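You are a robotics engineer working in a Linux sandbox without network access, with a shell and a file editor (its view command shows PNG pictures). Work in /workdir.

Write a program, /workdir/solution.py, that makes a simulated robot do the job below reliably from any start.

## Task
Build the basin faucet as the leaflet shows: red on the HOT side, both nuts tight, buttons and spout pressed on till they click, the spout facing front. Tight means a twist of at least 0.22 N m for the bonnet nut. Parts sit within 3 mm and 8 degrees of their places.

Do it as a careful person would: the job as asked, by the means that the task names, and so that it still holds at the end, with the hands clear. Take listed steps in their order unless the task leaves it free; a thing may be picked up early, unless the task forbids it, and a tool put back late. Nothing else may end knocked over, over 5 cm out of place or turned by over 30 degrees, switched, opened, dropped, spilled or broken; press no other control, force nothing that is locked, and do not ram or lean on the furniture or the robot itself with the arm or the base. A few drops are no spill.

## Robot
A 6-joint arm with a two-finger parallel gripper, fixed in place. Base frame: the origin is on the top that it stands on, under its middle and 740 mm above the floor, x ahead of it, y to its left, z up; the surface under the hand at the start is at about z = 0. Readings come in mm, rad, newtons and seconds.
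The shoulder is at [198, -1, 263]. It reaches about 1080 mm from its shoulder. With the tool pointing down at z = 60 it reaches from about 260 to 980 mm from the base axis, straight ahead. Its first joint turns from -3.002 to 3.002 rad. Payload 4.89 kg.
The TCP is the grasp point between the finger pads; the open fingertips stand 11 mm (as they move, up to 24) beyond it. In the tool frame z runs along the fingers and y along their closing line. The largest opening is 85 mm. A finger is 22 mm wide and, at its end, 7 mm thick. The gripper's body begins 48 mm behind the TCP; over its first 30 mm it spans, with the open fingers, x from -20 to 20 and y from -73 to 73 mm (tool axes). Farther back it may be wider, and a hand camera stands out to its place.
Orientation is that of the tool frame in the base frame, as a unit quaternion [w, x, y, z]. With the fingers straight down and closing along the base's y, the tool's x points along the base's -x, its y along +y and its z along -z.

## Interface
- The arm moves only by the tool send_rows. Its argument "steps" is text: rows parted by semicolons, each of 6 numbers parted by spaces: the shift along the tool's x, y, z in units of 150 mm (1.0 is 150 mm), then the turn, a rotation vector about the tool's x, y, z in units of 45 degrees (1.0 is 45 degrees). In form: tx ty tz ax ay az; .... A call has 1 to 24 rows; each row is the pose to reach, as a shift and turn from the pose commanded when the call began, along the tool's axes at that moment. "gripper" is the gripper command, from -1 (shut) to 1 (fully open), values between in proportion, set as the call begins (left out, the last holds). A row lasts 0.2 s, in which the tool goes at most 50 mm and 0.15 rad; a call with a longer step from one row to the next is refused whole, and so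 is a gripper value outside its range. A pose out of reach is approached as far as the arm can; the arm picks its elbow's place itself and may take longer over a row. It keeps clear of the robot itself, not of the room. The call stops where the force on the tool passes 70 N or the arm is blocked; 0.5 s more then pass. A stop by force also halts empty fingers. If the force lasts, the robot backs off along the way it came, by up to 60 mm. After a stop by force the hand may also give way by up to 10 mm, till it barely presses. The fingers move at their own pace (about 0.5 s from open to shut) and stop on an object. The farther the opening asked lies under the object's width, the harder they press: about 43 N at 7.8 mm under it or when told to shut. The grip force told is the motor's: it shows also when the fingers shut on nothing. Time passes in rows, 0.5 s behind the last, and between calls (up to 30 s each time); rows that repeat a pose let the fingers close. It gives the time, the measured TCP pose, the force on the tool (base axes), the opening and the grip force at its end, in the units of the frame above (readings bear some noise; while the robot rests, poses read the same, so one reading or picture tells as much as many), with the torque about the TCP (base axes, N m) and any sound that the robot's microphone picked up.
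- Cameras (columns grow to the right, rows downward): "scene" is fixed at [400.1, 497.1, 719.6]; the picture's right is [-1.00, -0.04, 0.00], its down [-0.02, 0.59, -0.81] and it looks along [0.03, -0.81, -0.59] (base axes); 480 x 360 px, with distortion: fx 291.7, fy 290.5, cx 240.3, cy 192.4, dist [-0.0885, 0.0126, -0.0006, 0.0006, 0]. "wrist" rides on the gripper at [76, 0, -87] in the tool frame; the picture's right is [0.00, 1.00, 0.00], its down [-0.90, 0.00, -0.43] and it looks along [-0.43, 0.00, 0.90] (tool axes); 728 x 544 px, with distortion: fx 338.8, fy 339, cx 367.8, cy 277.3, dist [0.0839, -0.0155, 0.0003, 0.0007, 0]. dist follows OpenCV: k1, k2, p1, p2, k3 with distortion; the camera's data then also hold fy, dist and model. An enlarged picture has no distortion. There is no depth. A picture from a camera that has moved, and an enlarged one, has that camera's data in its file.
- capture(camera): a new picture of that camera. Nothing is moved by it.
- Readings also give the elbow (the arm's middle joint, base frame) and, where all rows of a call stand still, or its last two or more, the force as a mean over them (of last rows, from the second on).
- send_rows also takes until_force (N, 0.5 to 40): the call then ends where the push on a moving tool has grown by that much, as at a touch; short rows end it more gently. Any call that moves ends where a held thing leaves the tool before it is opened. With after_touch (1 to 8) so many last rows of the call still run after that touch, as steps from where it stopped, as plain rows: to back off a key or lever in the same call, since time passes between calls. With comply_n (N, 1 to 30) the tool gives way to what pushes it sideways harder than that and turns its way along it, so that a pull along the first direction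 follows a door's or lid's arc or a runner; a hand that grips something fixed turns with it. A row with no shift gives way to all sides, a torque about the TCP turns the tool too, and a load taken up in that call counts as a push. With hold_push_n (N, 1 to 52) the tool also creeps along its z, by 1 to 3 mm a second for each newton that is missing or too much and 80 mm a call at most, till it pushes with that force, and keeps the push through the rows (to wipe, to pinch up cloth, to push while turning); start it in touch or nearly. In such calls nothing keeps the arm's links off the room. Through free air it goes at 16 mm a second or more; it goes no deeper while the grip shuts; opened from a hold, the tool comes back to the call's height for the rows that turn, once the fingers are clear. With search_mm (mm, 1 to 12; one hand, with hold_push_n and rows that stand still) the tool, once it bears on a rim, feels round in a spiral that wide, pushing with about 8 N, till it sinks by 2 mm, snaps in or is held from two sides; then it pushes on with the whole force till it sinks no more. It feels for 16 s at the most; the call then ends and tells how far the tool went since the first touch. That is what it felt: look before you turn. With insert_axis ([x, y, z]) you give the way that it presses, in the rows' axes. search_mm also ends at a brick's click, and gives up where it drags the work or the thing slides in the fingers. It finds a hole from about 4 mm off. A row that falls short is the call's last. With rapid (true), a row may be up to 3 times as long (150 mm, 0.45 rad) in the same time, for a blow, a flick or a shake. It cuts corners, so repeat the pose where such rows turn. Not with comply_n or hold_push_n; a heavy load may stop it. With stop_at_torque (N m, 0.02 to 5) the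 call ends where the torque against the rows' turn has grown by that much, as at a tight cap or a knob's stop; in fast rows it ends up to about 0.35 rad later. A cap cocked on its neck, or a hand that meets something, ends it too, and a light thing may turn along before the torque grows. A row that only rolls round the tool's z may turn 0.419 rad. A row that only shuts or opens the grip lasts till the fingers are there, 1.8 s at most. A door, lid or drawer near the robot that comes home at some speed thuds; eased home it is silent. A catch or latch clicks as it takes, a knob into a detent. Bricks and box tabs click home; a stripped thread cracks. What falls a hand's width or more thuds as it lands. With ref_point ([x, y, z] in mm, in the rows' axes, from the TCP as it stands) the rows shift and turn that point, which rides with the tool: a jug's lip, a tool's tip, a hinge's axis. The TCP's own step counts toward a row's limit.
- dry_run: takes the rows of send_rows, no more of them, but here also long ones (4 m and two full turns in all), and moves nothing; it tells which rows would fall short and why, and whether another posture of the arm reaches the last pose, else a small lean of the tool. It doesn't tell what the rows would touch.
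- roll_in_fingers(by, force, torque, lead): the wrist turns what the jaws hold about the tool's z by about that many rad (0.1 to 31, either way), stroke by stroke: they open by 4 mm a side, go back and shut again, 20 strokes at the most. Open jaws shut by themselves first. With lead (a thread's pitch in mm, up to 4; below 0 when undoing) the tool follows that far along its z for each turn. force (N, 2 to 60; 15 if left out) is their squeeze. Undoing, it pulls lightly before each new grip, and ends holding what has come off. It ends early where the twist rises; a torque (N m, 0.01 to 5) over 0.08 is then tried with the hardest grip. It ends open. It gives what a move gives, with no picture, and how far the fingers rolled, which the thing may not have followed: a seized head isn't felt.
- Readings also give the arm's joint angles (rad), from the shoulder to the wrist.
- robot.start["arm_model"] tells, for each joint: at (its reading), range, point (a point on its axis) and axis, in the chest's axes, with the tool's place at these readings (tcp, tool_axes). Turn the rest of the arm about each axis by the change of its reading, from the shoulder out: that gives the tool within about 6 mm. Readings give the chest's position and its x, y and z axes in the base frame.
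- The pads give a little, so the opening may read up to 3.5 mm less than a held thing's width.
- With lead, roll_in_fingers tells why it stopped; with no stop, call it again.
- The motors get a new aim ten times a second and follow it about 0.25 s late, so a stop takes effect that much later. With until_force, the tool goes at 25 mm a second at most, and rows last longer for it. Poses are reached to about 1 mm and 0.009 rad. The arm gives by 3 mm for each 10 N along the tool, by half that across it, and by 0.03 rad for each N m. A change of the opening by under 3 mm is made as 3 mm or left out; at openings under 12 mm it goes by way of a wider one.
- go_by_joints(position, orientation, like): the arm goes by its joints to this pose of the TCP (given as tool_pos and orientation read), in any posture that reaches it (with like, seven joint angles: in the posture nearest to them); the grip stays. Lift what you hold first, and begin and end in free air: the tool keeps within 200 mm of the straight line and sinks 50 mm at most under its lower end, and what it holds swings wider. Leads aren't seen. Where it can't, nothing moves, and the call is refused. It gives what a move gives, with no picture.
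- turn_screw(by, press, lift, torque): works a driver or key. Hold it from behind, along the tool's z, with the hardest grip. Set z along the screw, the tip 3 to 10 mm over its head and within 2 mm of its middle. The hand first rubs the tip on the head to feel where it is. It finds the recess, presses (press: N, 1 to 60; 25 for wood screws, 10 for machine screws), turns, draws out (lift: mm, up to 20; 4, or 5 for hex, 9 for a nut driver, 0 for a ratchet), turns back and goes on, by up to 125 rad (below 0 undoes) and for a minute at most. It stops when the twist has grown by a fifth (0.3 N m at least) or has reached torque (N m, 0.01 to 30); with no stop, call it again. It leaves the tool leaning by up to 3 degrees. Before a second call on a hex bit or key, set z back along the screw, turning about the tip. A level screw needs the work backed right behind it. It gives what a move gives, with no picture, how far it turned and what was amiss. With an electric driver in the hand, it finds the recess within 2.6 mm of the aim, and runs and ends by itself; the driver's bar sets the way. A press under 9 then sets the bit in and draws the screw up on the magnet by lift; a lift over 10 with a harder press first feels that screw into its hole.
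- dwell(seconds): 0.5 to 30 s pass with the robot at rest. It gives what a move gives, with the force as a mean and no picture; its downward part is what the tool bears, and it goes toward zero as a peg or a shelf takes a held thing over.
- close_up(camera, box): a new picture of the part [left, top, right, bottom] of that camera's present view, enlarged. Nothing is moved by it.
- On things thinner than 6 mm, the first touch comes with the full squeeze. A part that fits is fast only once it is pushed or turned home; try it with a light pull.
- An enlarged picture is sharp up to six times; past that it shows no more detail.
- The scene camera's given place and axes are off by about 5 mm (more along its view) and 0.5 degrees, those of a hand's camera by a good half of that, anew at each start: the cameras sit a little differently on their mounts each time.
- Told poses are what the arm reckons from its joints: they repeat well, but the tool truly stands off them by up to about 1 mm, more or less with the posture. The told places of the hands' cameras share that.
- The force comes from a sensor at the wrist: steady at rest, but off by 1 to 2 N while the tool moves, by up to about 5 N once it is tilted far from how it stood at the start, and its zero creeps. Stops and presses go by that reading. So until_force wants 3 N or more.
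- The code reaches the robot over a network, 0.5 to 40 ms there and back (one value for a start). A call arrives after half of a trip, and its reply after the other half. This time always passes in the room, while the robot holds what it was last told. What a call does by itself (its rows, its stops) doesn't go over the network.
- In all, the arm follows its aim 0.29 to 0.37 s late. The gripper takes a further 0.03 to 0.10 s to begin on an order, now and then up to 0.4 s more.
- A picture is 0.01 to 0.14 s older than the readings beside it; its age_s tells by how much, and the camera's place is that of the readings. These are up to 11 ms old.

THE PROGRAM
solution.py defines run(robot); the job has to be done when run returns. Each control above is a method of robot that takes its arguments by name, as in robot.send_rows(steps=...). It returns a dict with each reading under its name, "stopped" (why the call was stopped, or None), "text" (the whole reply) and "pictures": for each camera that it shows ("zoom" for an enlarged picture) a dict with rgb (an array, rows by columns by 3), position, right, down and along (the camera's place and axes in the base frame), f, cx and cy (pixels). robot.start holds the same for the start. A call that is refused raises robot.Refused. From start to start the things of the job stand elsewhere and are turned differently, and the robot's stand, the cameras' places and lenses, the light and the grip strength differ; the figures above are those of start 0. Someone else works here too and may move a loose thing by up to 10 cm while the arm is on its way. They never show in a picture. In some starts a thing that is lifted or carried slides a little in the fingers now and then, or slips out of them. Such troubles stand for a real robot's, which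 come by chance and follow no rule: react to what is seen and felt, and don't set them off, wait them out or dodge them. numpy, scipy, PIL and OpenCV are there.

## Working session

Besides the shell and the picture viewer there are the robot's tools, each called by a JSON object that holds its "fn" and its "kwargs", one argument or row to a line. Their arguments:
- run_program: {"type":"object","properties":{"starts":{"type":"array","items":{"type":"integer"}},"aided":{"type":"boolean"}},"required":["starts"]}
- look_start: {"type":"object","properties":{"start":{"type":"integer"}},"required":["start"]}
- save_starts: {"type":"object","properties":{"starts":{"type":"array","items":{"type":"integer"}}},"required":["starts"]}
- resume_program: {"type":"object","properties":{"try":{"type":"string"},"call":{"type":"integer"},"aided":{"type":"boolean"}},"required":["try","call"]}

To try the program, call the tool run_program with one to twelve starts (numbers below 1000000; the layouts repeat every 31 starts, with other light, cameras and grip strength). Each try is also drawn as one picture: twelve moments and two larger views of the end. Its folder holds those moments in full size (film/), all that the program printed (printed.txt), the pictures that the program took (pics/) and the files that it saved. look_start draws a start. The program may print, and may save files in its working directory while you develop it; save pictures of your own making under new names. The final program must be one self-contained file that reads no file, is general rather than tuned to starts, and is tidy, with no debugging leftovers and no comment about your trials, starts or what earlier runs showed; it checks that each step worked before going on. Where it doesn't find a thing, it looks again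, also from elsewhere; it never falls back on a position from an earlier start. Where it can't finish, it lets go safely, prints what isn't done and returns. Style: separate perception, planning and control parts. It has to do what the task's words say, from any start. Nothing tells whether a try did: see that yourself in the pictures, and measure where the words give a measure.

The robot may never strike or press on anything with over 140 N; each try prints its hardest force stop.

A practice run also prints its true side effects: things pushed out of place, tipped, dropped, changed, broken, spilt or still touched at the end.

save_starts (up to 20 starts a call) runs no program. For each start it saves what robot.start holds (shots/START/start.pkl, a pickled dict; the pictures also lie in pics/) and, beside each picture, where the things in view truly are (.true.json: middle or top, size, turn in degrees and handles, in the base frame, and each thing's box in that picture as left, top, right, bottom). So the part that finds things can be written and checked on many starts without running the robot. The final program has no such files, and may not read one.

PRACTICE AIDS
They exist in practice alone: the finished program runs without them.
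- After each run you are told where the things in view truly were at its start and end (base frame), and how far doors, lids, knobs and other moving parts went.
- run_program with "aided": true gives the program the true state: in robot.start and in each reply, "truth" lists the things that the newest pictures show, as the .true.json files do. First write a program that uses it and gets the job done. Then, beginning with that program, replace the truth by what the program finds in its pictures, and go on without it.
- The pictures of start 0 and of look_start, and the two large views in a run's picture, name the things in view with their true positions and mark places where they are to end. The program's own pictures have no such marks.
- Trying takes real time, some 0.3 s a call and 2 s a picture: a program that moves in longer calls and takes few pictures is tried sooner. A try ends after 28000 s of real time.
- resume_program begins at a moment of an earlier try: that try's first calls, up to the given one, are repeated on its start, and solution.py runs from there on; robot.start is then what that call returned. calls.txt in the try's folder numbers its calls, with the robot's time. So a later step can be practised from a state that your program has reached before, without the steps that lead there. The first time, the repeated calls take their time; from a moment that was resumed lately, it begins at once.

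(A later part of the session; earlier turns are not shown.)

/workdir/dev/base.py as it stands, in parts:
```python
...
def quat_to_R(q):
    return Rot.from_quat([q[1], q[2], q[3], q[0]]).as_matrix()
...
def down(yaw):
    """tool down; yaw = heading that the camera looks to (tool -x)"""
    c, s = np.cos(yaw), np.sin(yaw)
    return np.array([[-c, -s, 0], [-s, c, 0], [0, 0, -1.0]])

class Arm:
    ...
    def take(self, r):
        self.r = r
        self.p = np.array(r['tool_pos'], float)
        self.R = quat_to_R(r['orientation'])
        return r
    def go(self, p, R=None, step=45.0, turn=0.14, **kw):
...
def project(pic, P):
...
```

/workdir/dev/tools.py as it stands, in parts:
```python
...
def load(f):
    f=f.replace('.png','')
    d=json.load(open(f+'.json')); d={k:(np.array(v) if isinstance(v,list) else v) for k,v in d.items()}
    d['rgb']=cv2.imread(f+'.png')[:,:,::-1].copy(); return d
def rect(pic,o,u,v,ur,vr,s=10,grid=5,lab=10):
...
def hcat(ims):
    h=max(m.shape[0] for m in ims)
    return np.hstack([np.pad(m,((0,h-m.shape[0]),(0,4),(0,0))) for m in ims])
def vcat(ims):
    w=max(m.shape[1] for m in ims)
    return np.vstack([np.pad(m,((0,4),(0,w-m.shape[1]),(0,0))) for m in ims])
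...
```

View /workdir/v/a.png

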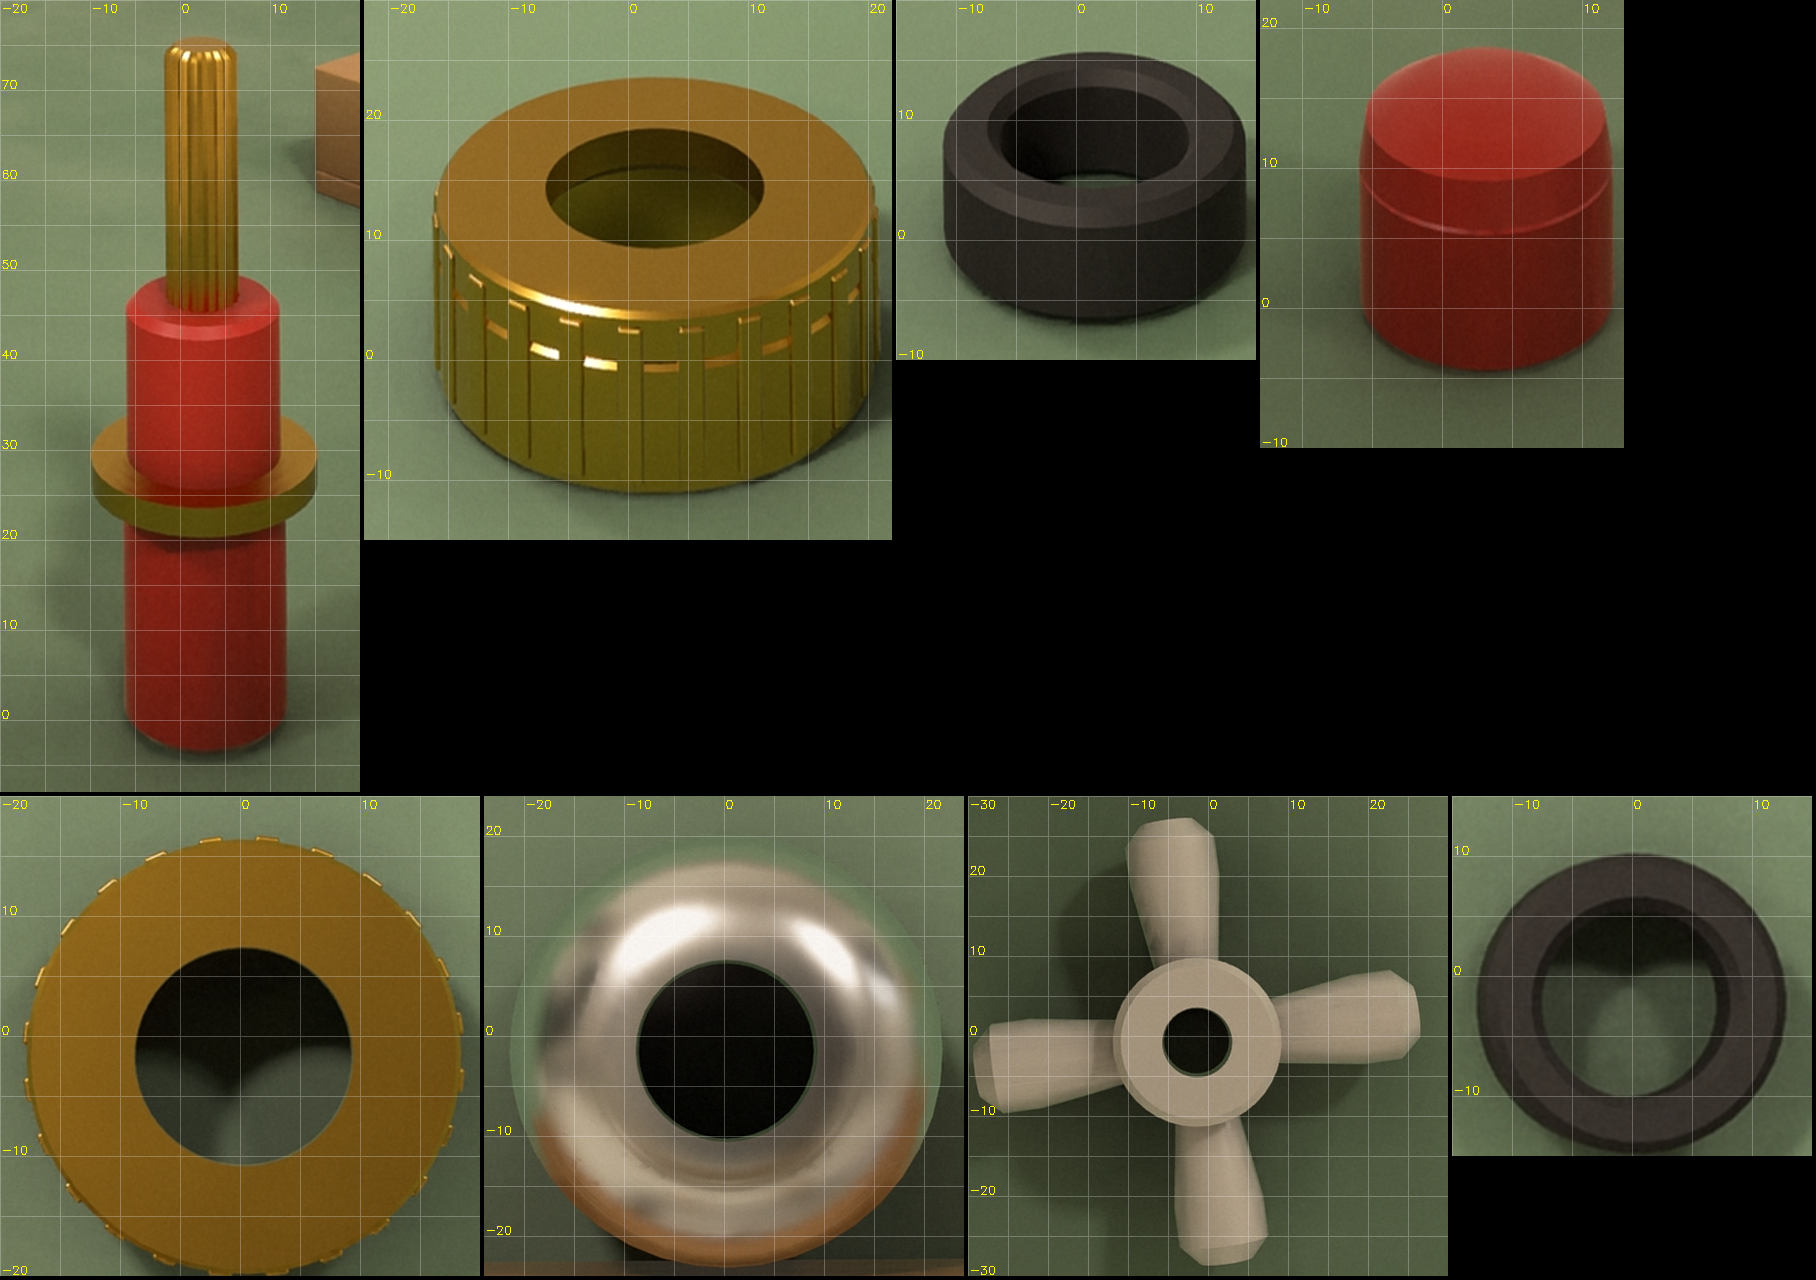

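```bash
cd /workdir; python3 - <<'EOF'
import pickle,numpy as np,json,cv2
ims=[cv2.resize(pickle.load(open(f'shots/{i}/start.pkl','rb'))['pictures']['wrist']['rgb'],(330,247),interpolation=cv2.INTER_AREA) for i in range(30)]
cv2.imwrite('v/a.png',np.vstack([np.hstack(ims[r*6:r*6+6]) for r in range(5)])[:,:,::-1])
for i in range(31):
    t=json.load(open(f'shots/{i}/pics/000_scene.true.json'))['things']
    w=pickle.load(open(f'shots/{i}/start.pkl','rb'))['pictures']['wrist']
    r=sorted((round(np.hypot(*x['centre'][:2])),x['name']) for x in t if x['name']!='leaflet')
    print(i,r[0],r[-2:],w['f'],w['cx'],w['cy'],w['dist'][:2],w['rgb'].shape, (w['position']-pickle.load(open(f'shots/{i}/start.pkl','rb'))['tool_pos']).round(1), w['along'])
EOF
```

```text
0 (495, 'cross handle') [(892, 'valve cartridge'), (924, 'lift rod')] 338.8 367.8 277.3 [ 0.0839 -0.0155] (544, 728, 3) [-76.6   0.   86.9] [ 4.320e-01 -6.000e-04 -9.018e-01]
1 (320, 'cross handle') [(857, 'valve cartridge'), (976, 'spout seal')] 338.8 367.8 277.3 [ 0.0839 -0.0155] (544, 728, 3) [-76.3   0.3  86.9] [ 4.301e-01 -9.000e-04 -9.028e-01]
2 (393, 'index button') [(930, 'valve cartridge'), (974, 'valve cartridge')] 338.8 367.8 277.3 [ 0.0839 -0.0155] (544, 728, 3) [-76.7   0.   86.9] [ 0.4291 -0.0019 -0.9033]
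3 (307, 'trim cover') [(857, 'valve cartridge'), (889, 'spout seal')] 338.8 367.8 277.3 [ 0.0839 -0.0155] (544, 728, 3) [-75.9   0.6  86.9] [ 4.299e-01  2.000e-04 -9.029e-01]
4 (309, 'cross handle') [(850, 'lift rod'), (873, 'spout seal')] 338.8 367.8 277.3 [ 0.0839 -0.0155] (544, 728, 3) [-76.7  -0.2  86.9] [ 4.303e-01  8.000e-04 -9.026e-01]
5 (405, 'cross handle') [(792, 'bonnet nut'), (957, 'valve cartridge')] 338.8 367.8 277.3 [ 0.0839 -0.0155] (544, 728, 3) [-76.3  -0.2  86.8] [ 0.4314 -0.0016 -0.9021]
6 (410, 'trim cover') [(933, 'valve cartridge'), (1012, 'spout seal')] 338.8 367.8 277.3 [ 0.0839 -0.0155] (544, 728, 3) [-76.8   0.3  86.8] [ 4.297e-01 -3.000e-04 -9.030e-01]
7 (312, 'cross handle') [(881, 'spout seal'), (943, 'valve cartridge')] 338.8 367.8 277.3 [ 0.0839 -0.0155] (544, 728, 3) [-76.9   0.4  87. ] [ 4.308e-01  3.000e-04 -9.024e-01]
8 (320, 'trim cover') [(814, 'valve rack'), (980, 'spout seal')] 338.8 367.8 277.3 [ 0.0839 -0.0155] (544, 728, 3) [-77.   -0.4  86.7] [ 4.302e-01 -8.000e-04 -9.027e-01]
9 (442, 'trim cover') [(877, 'lift rod'), (903, 'valve rack')] 338.8 367.8 277.3 [ 0.0839 -0.0155] (544, 728, 3) [-76.2   0.6  86.7] [ 4.320e-01  1.000e-04 -9.018e-01]
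10 (390, 'trim cover') [(880, 'valve cartridge'), (1048, 'spout seal')] 338.8 367.8 277.3 [ 0.0839 -0.0155] (544, 728, 3) [-76.5   0.7  86.7] [ 0.4309 -0.0022 -0.9024]
11 (411, 'cross handle') [(908, 'valve cartridge'), (915, 'lift rod')] 338.8 367.8 277.3 [ 0.0839 -0.0155] (544, 728, 3) [-76.9  -0.4  86.7] [ 0.4314  0.     -0.9022]
12 (310, 'bonnet nut') [(899, 'trim cover'), (943, 'cross handle')] 338.8 367.8 277.3 [ 0.0839 -0.0155] (544, 728, 3) [-76.    0.7  86.7] [ 4.292e-01  3.000e-04 -9.032e-01]
13 (281, 'trim cover') [(678, 'lift rod'), (684, 'valve cartridge')] 338.8 367.8 277.3 [ 0.0839 -0.0155] (544, 728, 3) [-76.    0.   86.7] [ 0.4301 -0.001  -0.9028]
14 (303, 'cross handle') [(837, 'valve cartridge'), (984, 'valve cartridge')] 338.8 367.8 277.3 [ 0.0839 -0.0155] (544, 728, 3) [-76.1   0.7  86.6] [ 0.4294 -0.0018 -0.9031]
15 (278, 'trim cover') [(809, 'lift rod'), (953, 'valve cartridge')] 338.8 367.8 277.3 [ 0.0839 -0.0155] (544, 728, 3) [-76.7  -0.6  86.7] [ 4.300e-01 -6.000e-04 -9.029e-01]
16 (398, 'trim cover') [(891, 'swan spout'), (930, 'lift rod')] 338.8 367.8 277.3 [ 0.0839 -0.0155] (544, 728, 3) [-76.1   0.6  87. ] [ 4.298e-01 -6.000e-04 -9.029e-01]
17 (460, 'cross handle') [(872, 'lift rod'), (910, 'spout seal')] 338.8 367.8 277.3 [ 0.0839 -0.0155] (544, 728, 3) [-76.7   0.4  86.6] [ 4.299e-01  6.000e-04 -9.028e-01]
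18 (333, 'bonnet nut') [(921, 'index button'), (992, 'trim cover')] 338.8 367.8 277.3 [ 0.0839 -0.0155] (544, 728, 3) [-76.3   0.4  87. ] [ 0.4305  0.0019 -0.9026]
19 (320, 'trim cover') [(816, 'lift rod'), (888, 'valve cartridge')] 338.8 367.8 277.3 [ 0.0839 -0.0155] (544, 728, 3) [-76.5  -0.5  86.7] [ 4.303e-01 -7.000e-04 -9.027e-01]
20 (335, 'trim cover') [(815, 'spout seal'), (906, 'valve cartridge')] 338.8 367.8 277.3 [ 0.0839 -0.0155] (544, 728, 3) [-76.5   0.3  86.7] [ 4.305e-01 -3.000e-04 -9.025e-01]
21 (343, 'trim cover') [(945, 'valve cartridge'), (950, 'lift rod')] 338.8 367.8 277.3 [ 0.0839 -0.0155] (544, 728, 3) [-76.7  -0.3  86.7] [ 0.4291 -0.0013 -0.9032]
22 (387, 'index button') [(844, 'valve cartridge'), (866, 'lift rod')] 338.8 367.8 277.3 [ 0.0839 -0.0155] (544, 728, 3) [-75.9  -0.6  86.9] [ 0.4313  0.0011 -0.9023]
23 (297, 'cross handle') [(865, 'valve cartridge'), (976, 'spout seal')] 338.8 367.8 277.3 [ 0.0839 -0.0155] (544, 728, 3) [-76.9   0.   86.5] [ 0.432  -0.0015 -0.9018]
24 (396, 'trim cover') [(897, 'swan spout'), (909, 'lift rod')] 338.8 367.8 277.3 [ 0.0839 -0.0155] (544, 728, 3) [-75.6  -0.4  86.9] [ 4.309e-01 -6.000e-04 -9.024e-01]
25 (305, 'cross handle') [(670, 'valve cartridge'), (704, 'spout seal')] 338.8 367.8 277.3 [ 0.0839 -0.0155] (544, 728, 3) [-77.   -0.2  86.9] [ 0.4321 -0.0018 -0.9019]
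26 (433, 'cross handle') [(864, 'lift rod'), (919, 'valve cartridge')] 338.8 367.8 277.3 [ 0.0839 -0.0155] (544, 728, 3) [-76.5   0.   86.7] [ 0.4279  0.0012 -0.9038]
27 (332, 'bonnet nut') [(931, 'index button'), (962, 'trim cover')] 338.8 367.8 277.3 [ 0.0839 -0.0155] (544, 728, 3) [-75.7   0.2  86.8] [ 4.313e-01  3.000e-04 -9.022e-01]
28 (267, 'cross handle') [(647, 'valve cartridge'), (765, 'spout seal')] 338.8 367.8 277.3 [ 0.0839 -0.0155] (544, 728, 3) [-76.4  -0.5  87. ] [ 4.298e-01  2.000e-04 -9.029e-01]
29 (291, 'trim cover') [(828, 'swan spout'), (832, 'lift rod')] 338.8 367.8 277.3 [ 0.0839 -0.0155] (544, 728, 3) [-76.6   0.2  86.9] [ 0.4288 -0.0011 -0.9034]
30 (505, 'index button') [(909, 'valve cartridge'), (934, 'lift rod')] 338.8 367.8 277.3 [ 0.0839 -0.0155] (544, 728, 3) [-76.3  -0.5  86.8] [ 0.4286  0.0013 -0.9035]
```

View /workdir/v/a.png

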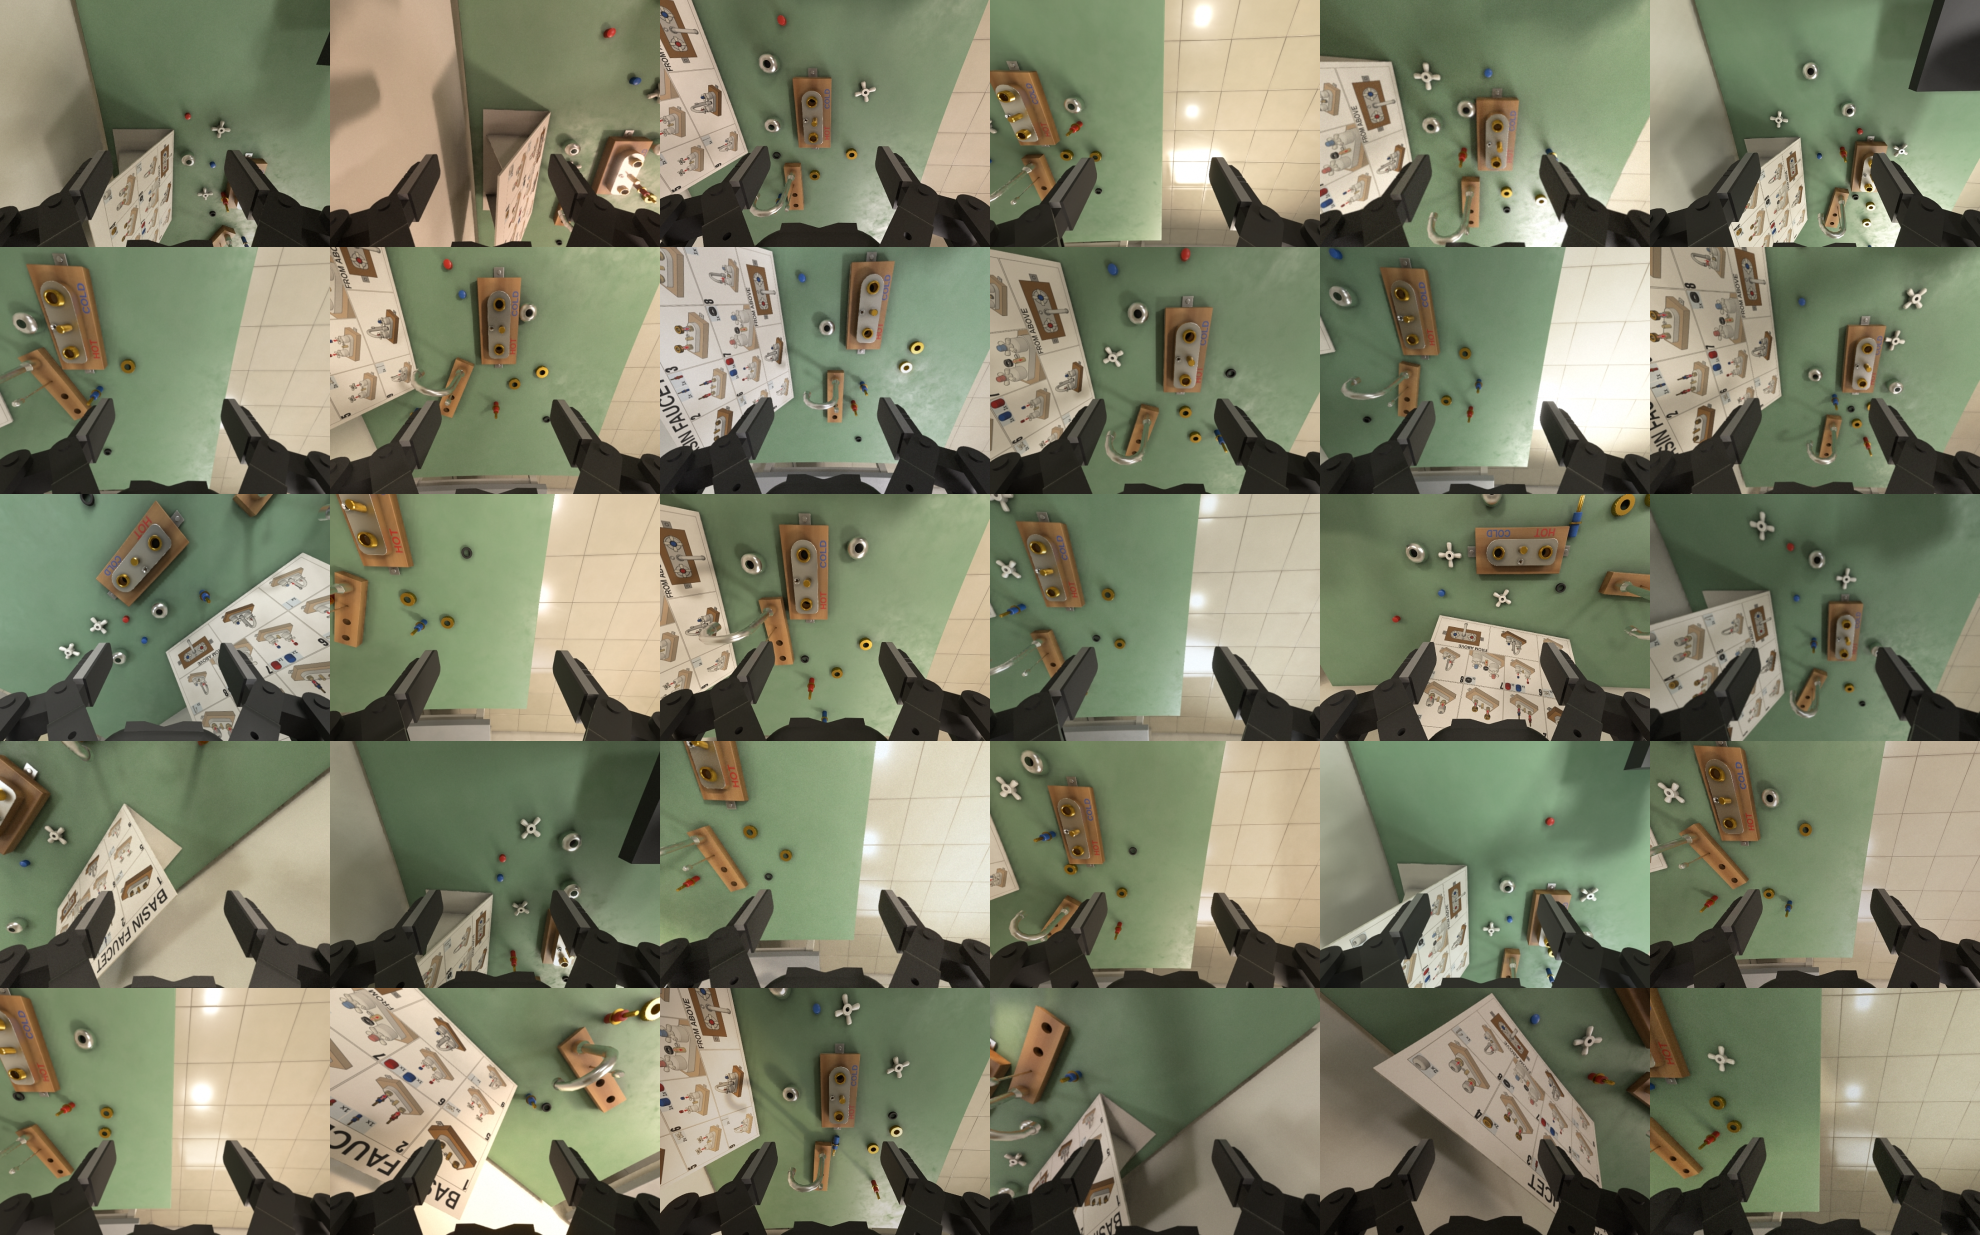

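```bash
cd /workdir; cat dev/base.py > solution.py; cat >> solution.py <<'EOF'

def run(robot):
    a = Arm(robot)
    sc = robot.start['pictures']['scene']
    P = sc['position'] + sc['along']*600
    print(P)
    al, dn, rt = sc['along'], sc['down'], sc['right']
    log = []
    def snap(tag, w=150):
        c = project(sc, a.p - a.R[:,2]*60)[0]
        s = w/600*sc['f']
        r = robot.close_up(camera='scene', box=[c[0]-s*4/3, c[1]-s, c[0]+s*4/3, c[1]+s])
        log.append((tag, {k:v for k,v in a.r.items() if k!='pictures'}, r['pictures']['zoom']))
    z = dn
    R1 = np.c_[-al, np.cross(z, -al), z]
    a.go([600, 200, 380], down(0)); a.go(P, R1)
    for g in (1, 0.3, -0.3, -1):
        r = a.take(robot.send_rows(steps='0 0 0 0 0 0', gripper=g)); print(g, r['width'], r['time'], r['gripper_force'])
        snap(('front', g)); robot.capture(camera='wrist')
    a.go(P, R1 @ Rot.from_rotvec([0,0,-np.pi/2]).as_matrix())
    snap(('side', -1)); snap(('side', -1), 300)
    r = robot.dry_run(steps='0 0 1 0 0 0; 6 0 0 0 0 0'); print(r['text'], r.keys())
    pickle.dump(log, open('log.pkl','wb'))
EOF
```

```text
(no output)
```

{"fn": "run_program", "kwargs": {
  "starts": [7]
}}

```text
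start 7: the program ran to its end; ended at 13 s after 18 calls; force stops 0; side effects: none; picture: runs/006_start7/film.png
truly, at the start (base frame, mm): valve cartridge middle [813.0, -169.0, 37.0], turned -164.0 degrees; trim cover middle [518.0, -86.0, 17.0], turned 45.0 degrees; cross handle middle [253.0, -316.0, 9.0], turned -171.0 degrees; valve cartridge middle [835.0, -439.0, 37.0], turned -3.0 degrees; trim cover middle [343.0, -266.0, 17.0], turned 129.0 degrees; cross handle middle [278.0, -141.0, 9.0], turned -83.0 degrees; spout seal middle [881.0, 14.0, 5.0], turned 174.0 degrees; lift rod middle [725.0, -292.0, 63.0], turned 156.0 degrees; bonnet nut middle [689.0, -26.0, 7.0], turned -7.0 degrees; index button middle [420.0, -276.0, 8.0], turned 106.0 degrees; bonnet nut middle [731.0, -109.0, 7.0], turned -131.0 degrees; index button middle [478.0, -250.0, 8.0], turned -161.0 degrees; swan spout middle [659.0, -308.0, 98.0], turned -24.0 degrees; valve rack middle [749.0, -302.0, 22.0], turned 156.0 degrees; leaflet middle [526.0, -504.0, 133.0], turned 179.0 degrees
truly, at the end (base frame, mm): valve cartridge middle [813.0, -169.0, 37.0], turned -164.0 degrees; trim cover middle [518.0, -86.0, 17.0], turned 45.0 degrees; cross handle middle [253.0, -316.0, 9.0], turned -171.0 degrees; valve cartridge middle [835.0, -439.0, 37.0], turned -3.0 degrees; trim cover middle [343.0, -266.0, 17.0], turned 129.0 degrees; cross handle middle [278.0, -141.0, 9.0], turned -83.0 degrees; spout seal middle [881.0, 14.0, 5.0], turned 174.0 degrees; lift rod middle [725.0, -292.0, 63.0], turned 156.0 degrees; bonnet nut middle [689.0, -26.0, 7.0], turned -7.0 degrees; index button middle [420.0, -276.0, 8.0], turned 106.0 degrees; bonnet nut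 middle [731.0, -109.0, 7.0], turned -131.0 degrees; index button middle [478.0, -250.0, 8.0], turned -161.0 degrees; swan spout middle [659.0, -308.0, 98.0], turned -24.0 degrees
[680.9  315.24 305.48]
1 85.1 7.3 0.1
0.3 55.0 8.3 0.0
-0.3 30.1 9.3 0.0
-1 0.0 10.4 23.6
would fall short: row 2 (row 2: the arm would meet the robot's body; short by 341.0 mm and 0.0 rad; another posture of the arm reaches the last pose) dict_keys(['stopped', 'text', 'would fall short', 'pictures'])
```

```bash
cd /workdir; cat > /tmp/m.py <<'EOF'
import sys; sys.path.insert(0,'/workdir/dev')
from tools import *
log=pickle.load(open('runs/006_start7/log.pkl','rb'))
ims=[]
for (tag,g),r,pic in log:
    R=quat_to_R(r['orientation']); p=np.array(r['tool_pos'])
    pic['rgb']=(255*(pic['rgb']/255.)**0.55).astype(np.uint8)
    ims.append(rect(pic,p,R[:,1] if tag=='front' else R[:,0],-R[:,2],(-85,85) if tag=='front' else (-125,125),(-35,125) if len(ims)<5 else (-35,310),3.8 if len(ims)<5 else 1.8,10,20))
cv2.imwrite('v/a.png',vcat([hcat(ims[:3]),hcat(ims[3:])[:,:2000]]))
EOF
python3 /tmp/m.py
```

```text
(no output)
```

View /workdir/v/a.png

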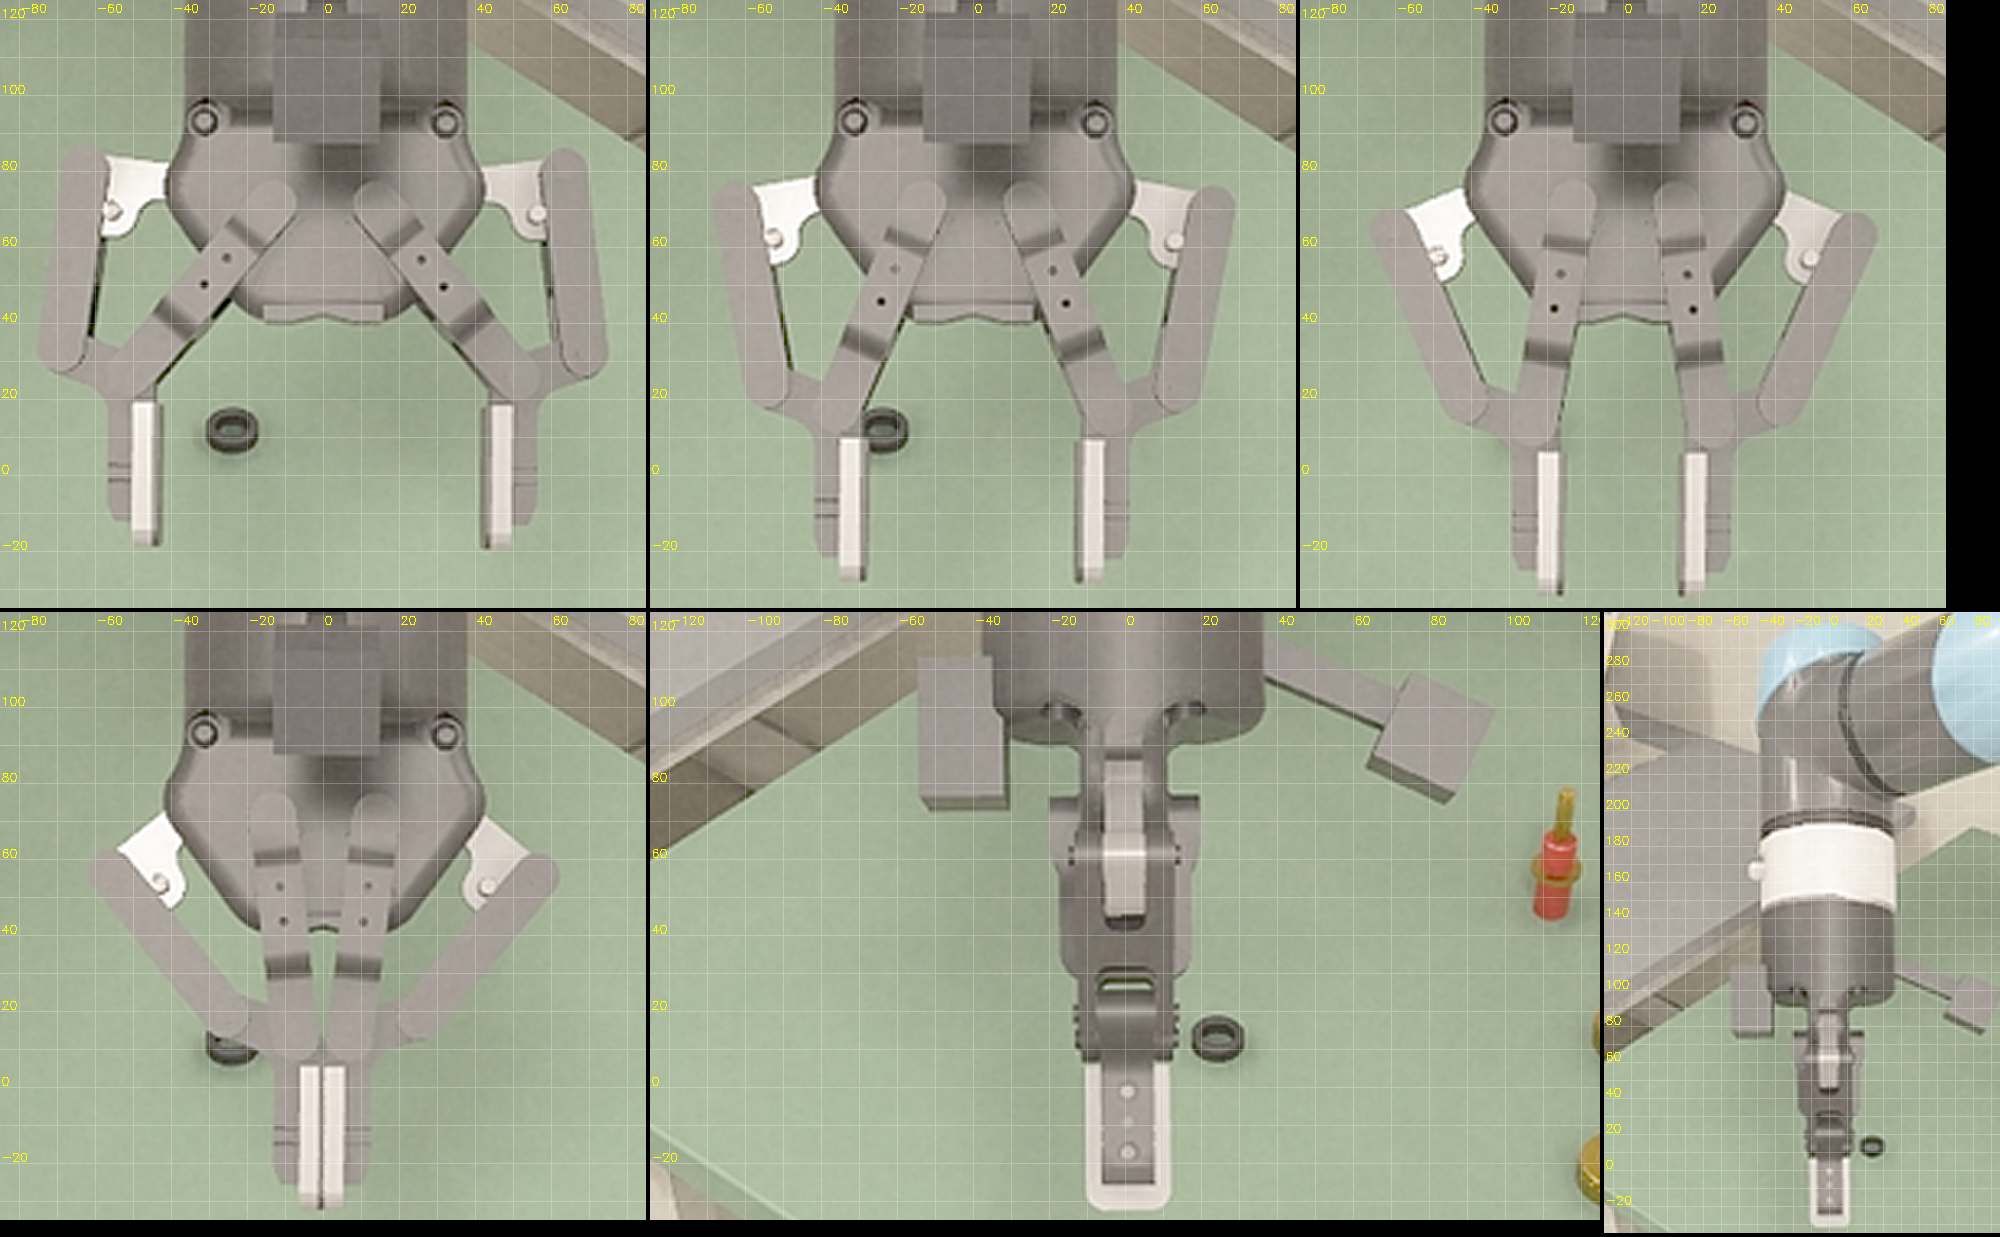

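```bash
cd /workdir; cat > /tmp/m.py <<'EOF'
import sys; sys.path.insert(0,'/workdir/dev')
from tools import *
L=lambda n: load(f'runs/005_start7/pics/{n:03d}_zoom')
o=np.array([547.5,-160.85,0]); u=np.array([-1,-0.0068,0]); v=np.array([0.0068,-1,0]); z=np.array([0,0,1])
a=rect(L(59),o+28*z,u,v,(-125,125),(-60,60),4,5,20)
b=rect(L(59),o+50*z,u,v,(-90,90),(-40,40),5.5,5,20)
c=rect(L(54),o,u,z,(-90,90),(20,100),5.5,5,20)
t=np.radians(-24); ru=np.array([np.cos(t),np.sin(t),0]); rv=np.array([-np.sin(t),np.cos(t),0])
ro=np.array([747,-304,0])
d=rect(L(73),ro+22*z,ru,rv,(-115,115),(-40,40),4,5,20)
e=rect(L(64),ro-ru*78,-rv,z,(-25,105),(10,185),4,5,20)
f=rect(L(69),ro,ru,z,(-100,0),(10,130),5.5,5,20)
cv2.imwrite('v/a.png',vcat([hcat([a,b]),hcat([vcat([c,d]),e,f])[:,:2050]]))
EOF
python3 /tmp/m.py
```

```text
(no output)
```

View /workdir/v/a.png

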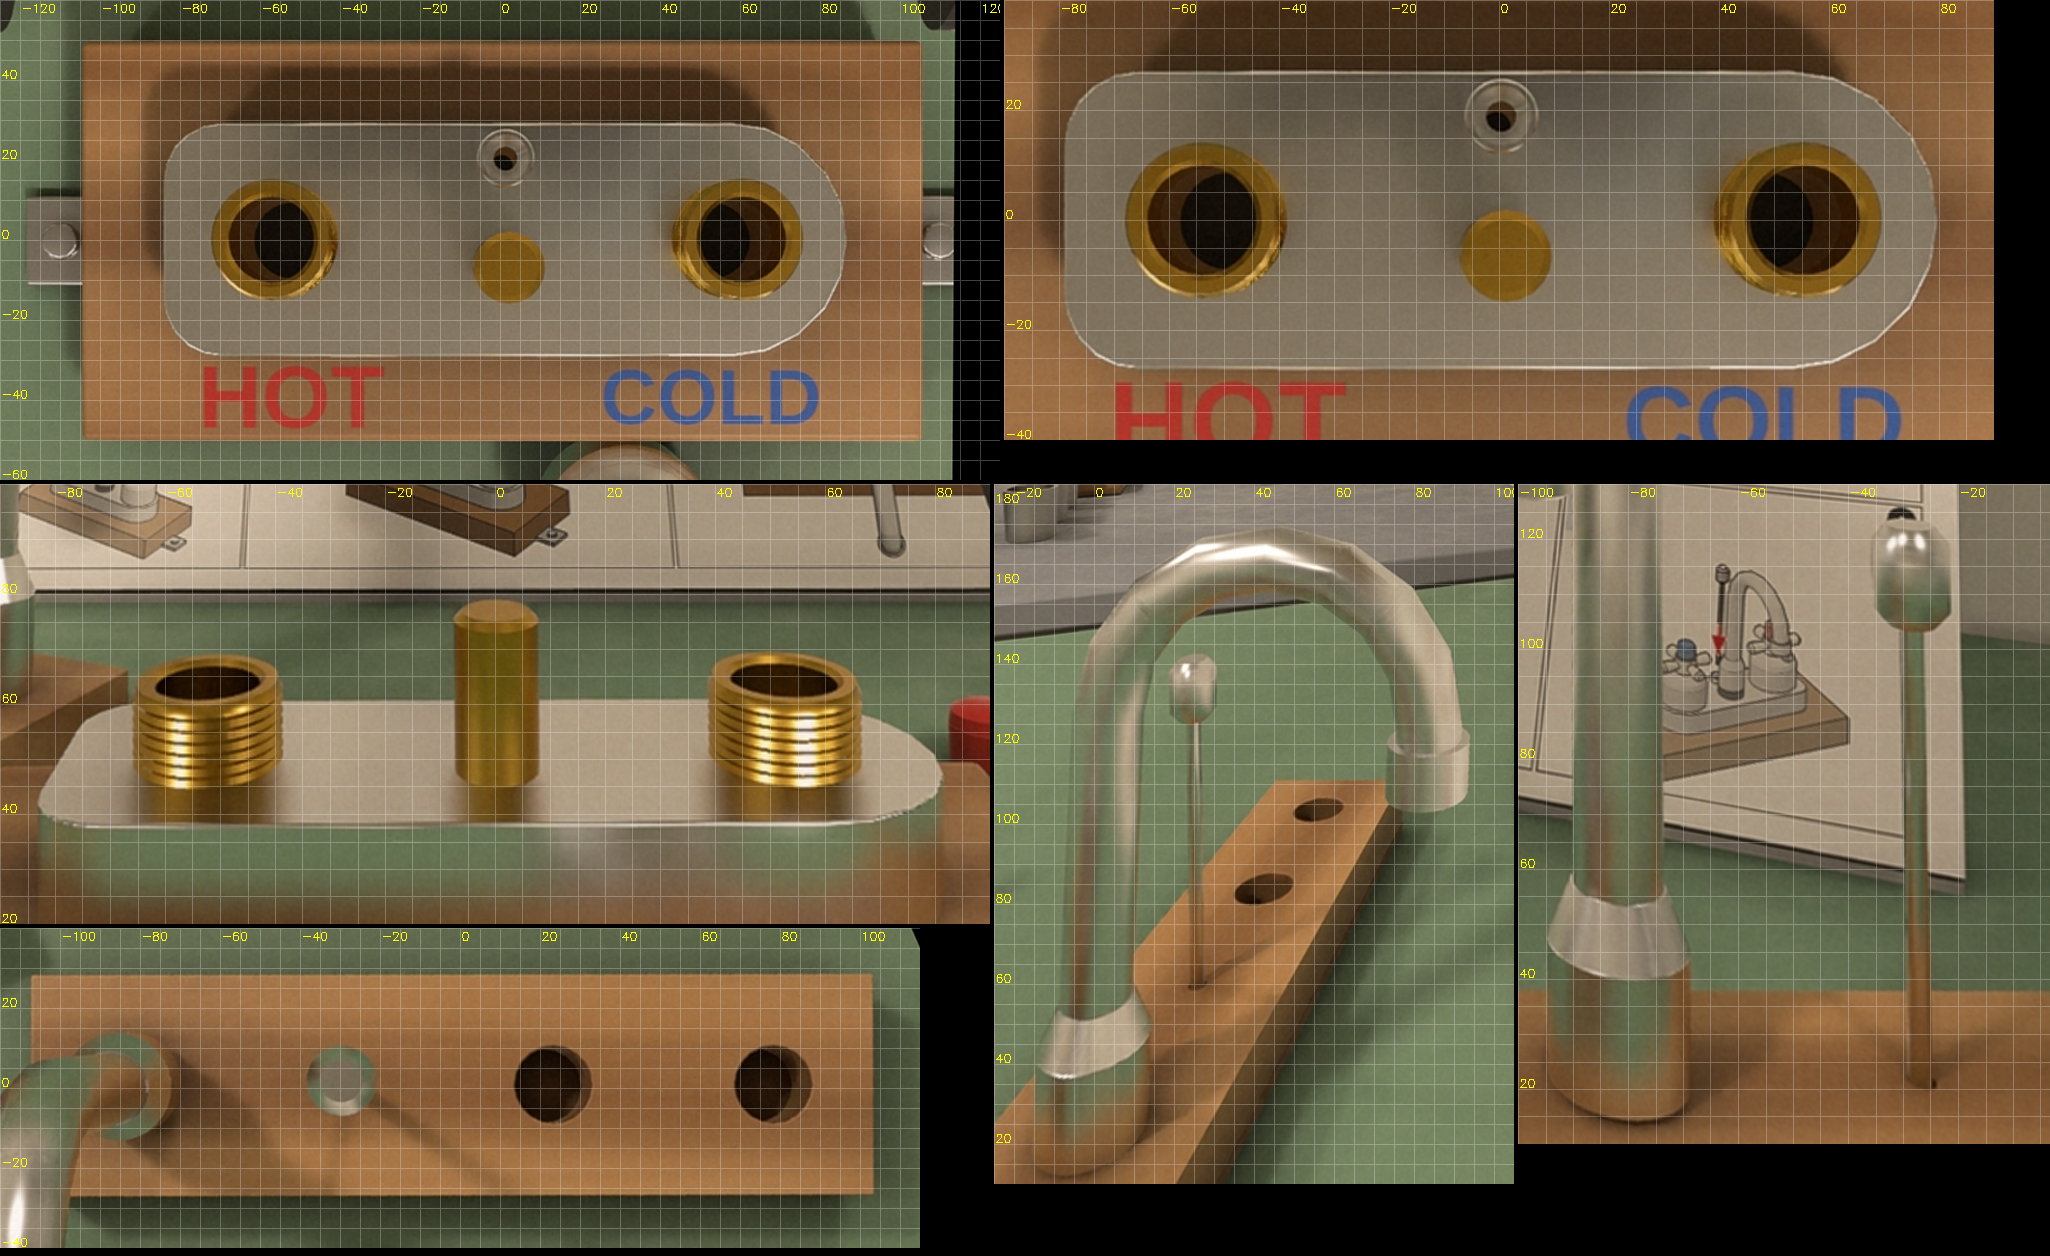

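```bash
mkdir -p /workdir/src; cd /workdir; cat > src/00_head.py <<'EOF'
"""Builds the basin faucet as its leaflet shows. Lengths are in mm, angles in rad, forces in N."""
from dataclasses import dataclass, field
from functools import cached_property

import cv2
import numpy as np
from scipy.spatial.transform import Rotation

# =====================================================================================================================
# Geometry: poses are 4 x 4 matrices
# =====================================================================================================================

X, Y, Z = np.eye(3)


def rigid(shift=(0, 0, 0), turn=(0, 0, 0)):
    """The pose made of a shift and a rotation vector."""
    pose = np.eye(4)
    pose[:3, :3] = cv2.Rodrigues(np.array(turn, float))[0]
    pose[:3, 3] = shift
    return pose


def frame(x_axis, z_axis, origin=(0, 0, 0)):
    """The pose with this z axis and an x axis as near as can be to the given one."""
    z = unit(z_axis)
    y = unit(np.cross(z, x_axis))
    pose = np.eye(4)
    pose[:3] = np.column_stack([np.cross(y, z), y, z, origin])
    return pose


def inverse(pose):
    back = np.eye(4)
    back[:3, :3] = pose[:3, :3].T
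    back[:3, 3] = -pose[:3, :3].T @ pose[:3, 3]
    return back


def carry(pose, points):
    return np.asarray(points, float) @ pose[:3, :3].T + pose[:3, 3]


def shifted(pose, shift):
    """The pose moved along the axes of its parent frame."""
    moved = pose.copy()
    moved[:3, 3] += shift
    return moved


def turn_of(pose):
    return Rotation.from_matrix(pose[:3, :3]).as_rotvec()


def blend(start, end, share):
    """The pose at this share of the straight way from start to end."""
    step = inverse(start) @ end
    return start @ rigid(share * step[:3, 3], share * turn_of(step))


def unit(vectors):
    vectors = np.asarray(vectors, float)
    return vectors / np.maximum(np.linalg.norm(vectors, axis=-1, keepdims=True), 1e-9)


def heading(vector):
    return np.arctan2(vector[1], vector[0])


def level(angle):
    return np.array([np.cos(angle), np.sin(angle), 0.0])


def wrap(angle, period=2 * np.pi):
    return (angle + period / 2) % period - period / 2


def angle_between(first, second):
    return float(np.arccos(np.clip(unit(first) @ unit(second), -1, 1)))


def gap(first, second):
    """Level distance between the origins of two poses."""
    return float(np.linalg.norm(first[:2, 3] - second[:2, 3]))


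def lattice(xs, ys, zs):
    return np.stack(np.meshgrid(xs, ys, zs, indexing="ij"), -1).reshape(-1, 3).astype(float)


def ramp(values, low, high):
    """0 at low, 1 at high, straight in between."""
    return np.clip((values - low) / (high - low), 0, 1)


EOF
cat > /tmp/m.py <<'EOF'
import sys; sys.path.insert(0,'/workdir/dev')
from tools import *
out=[]
for i in range(31):
  s=pickle.load(open(f'shots/{i}/start.pkl','rb'))
  row=[i]
  for cam in ('scene','wrist'):
    rgb=s['pictures'][cam]['rgb']
    F=np.log(cv2.GaussianBlur(rgb.astype(np.float32),(0,0),0.8)+8)
    c,d=F[...,0]-F[...,1],F[...,2]-F[...,1]
    m=(c+d<-0.16)&(c<0.0)&(d<0)
    row+=[round(float(m.mean()),2),np.round([np.median(c[m]),np.median(d[m]),np.median(F[...,1][m])],2).tolist(),np.round([np.percentile(c[m],95)-np.percentile(c[m],5),np.percentile(d[m],95)-np.percentile(d[m],5)],2).tolist()]
  if i%3==0: print(*[np.round(r,2) for r in row])
  if i in (1,4,5,8,16,19,25,11):
    c0,d0=np.median(c[m]),np.median(d[m])
    out.append(np.vstack([rgb[:,:,::-1],cv2.applyColorMap(np.clip((c-c0+0.2)*255/1.2,0,255).astype(np.uint8),cv2.COLORMAP_TURBO),cv2.applyColorMap(np.clip((d-d0+0.8)*255/1.6,0,255).astype(np.uint8),cv2.COLORMAP_TURBO)]))
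cv2.imwrite('v/a.png',cv2.resize(np.hstack([out[0],out[2],out[3],out[7]]),None,fx=0.68,fy=0.68,interpolation=cv2.INTER_AREA))
# told mount
for (tag,g),r,pic in pickle.load(open('runs/006_start7/log.pkl','rb'))[:1]: print(r['tool_pos'],r['orientation'])
for i in range(8):
  s=pickle.load(open(f'shots/{i}/start.pkl','rb')); w=s['pictures']['wrist']; m=s['arm_model']
  R=np.array(m['tool_axes']).T; print((R.T@(w['position']-s['tool_pos'])).round(2),(R.T@w['along']).round(4),(R.T@w['right']).round(4), (np.array(m['tcp'])+s['chest position']-s['tool_pos']).round(1),m['point'][0])
EOF
python3 /tmp/m.py
```

```text
0 0.27 [-0.12 -0.27  5.19] [0.07 0.05] 0.52 [-0.13 -0.26  4.82] [0.1  0.11]
3 0.35 [-0.1  -0.26  4.84] [0.1  0.11] 0.4 [-0.13 -0.27  5.01] [0.08 0.06]
6 0.23 [-0.18 -0.24  5.  ] [0.11 0.05] 0.52 [-0.15 -0.24  5.01] [0.08 0.08]
9 0.25 [-0.15 -0.29  4.99] [0.09 0.05] 0.57 [-0.13 -0.24  4.9 ] [0.07 0.08]
12 0.4 [-0.15 -0.26  4.74] [0.07 0.04] 0.56 [-0.19 -0.2   4.92] [0.04 0.05]
15 0.34 [-0.11 -0.25  4.92] [0.09 0.12] 0.45 [-0.17 -0.24  4.91] [0.1  0.11]
18 0.37 [-0.11 -0.28  4.91] [0.04 0.03] 0.41 [-0.14 -0.27  4.86] [0.05 0.07]
21 0.16 [-0.15 -0.31  4.94] [0.1  0.06] 0.47 [-0.11 -0.29  4.93] [0.08 0.08]
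24 0.29 [-0.15 -0.19  5.  ] [0.1  0.14] 0.35 [-0.12 -0.28  5.06] [0.04 0.04]
27 0.47 [-0.1  -0.29  4.86] [0.06 0.08] 0.45 [-0.13 -0.25  4.75] [0.08 0.08]
30 0.27 [-0.04 -0.3   4.99] [0.05 0.09] 0.32 [-0.13 -0.27  5.05] [0.03 0.04]
[680.6, 315.6, 305.7] [-0.337, 0.391, 0.842, 0.155]
[ 7.657e+01 -5.000e-02 -8.693e+01] [-4.316e-01 -2.000e-04  9.020e-01] [-3.e-04  1.e+00  1.e-04] [ 0.   0.1 -0. ] [60.0, 0.0, 0.0]
[ 76.35   0.23 -86.85] [-4.306e-01 -6.000e-04  9.025e-01] [-5.e-04  1.e+00  4.e-04] [-0.1  0.1  0. ] [60.0, 0.0, 0.0]
[ 76.83  -0.21 -86.78] [-4.305e-01  2.000e-04  9.027e-01] [ 1.e-04  1.e+00 -2.e-04] [0.1 0.  0. ] [60.0, 0.0, 0.0]
[ 75.93   0.56 -86.88] [-4.302e-01  7.000e-04  9.028e-01] [ 0.e+00  1.e+00 -6.e-04] [ 0.1 -0.1  0. ] [60.0, 0.0, 0.0]
[ 76.73  -0.23 -86.88] [-4.306e-01  9.000e-04  9.025e-01] [ 1.5e-03  1.0e+00 -2.0e-04] [0.1 0.  0.2] [60.0, 0.0, 0.0]
[ 76.29  -0.22 -86.81] [-0.4313 -0.0015  0.9021] [-1.0e-04  1.0e+00  1.7e-03] [0.1 0.1 0.2] [60.0, 0.0, 0.0]
[ 76.88   0.29 -86.73] [-4.305e-01 -3.000e-04  9.026e-01] [-0.e+00  1.e+00  3.e-04] [-0.4 -0.3 -0.1] [60.0, 0.0, 0.0]
[ 76.91   0.42 -86.99] [-4.309e-01  3.000e-04  9.024e-01] [ 4.e-04  1.e+00 -1.e-04] [0.1 0.3 0.1] [60.0, 0.0, 0.0]
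```

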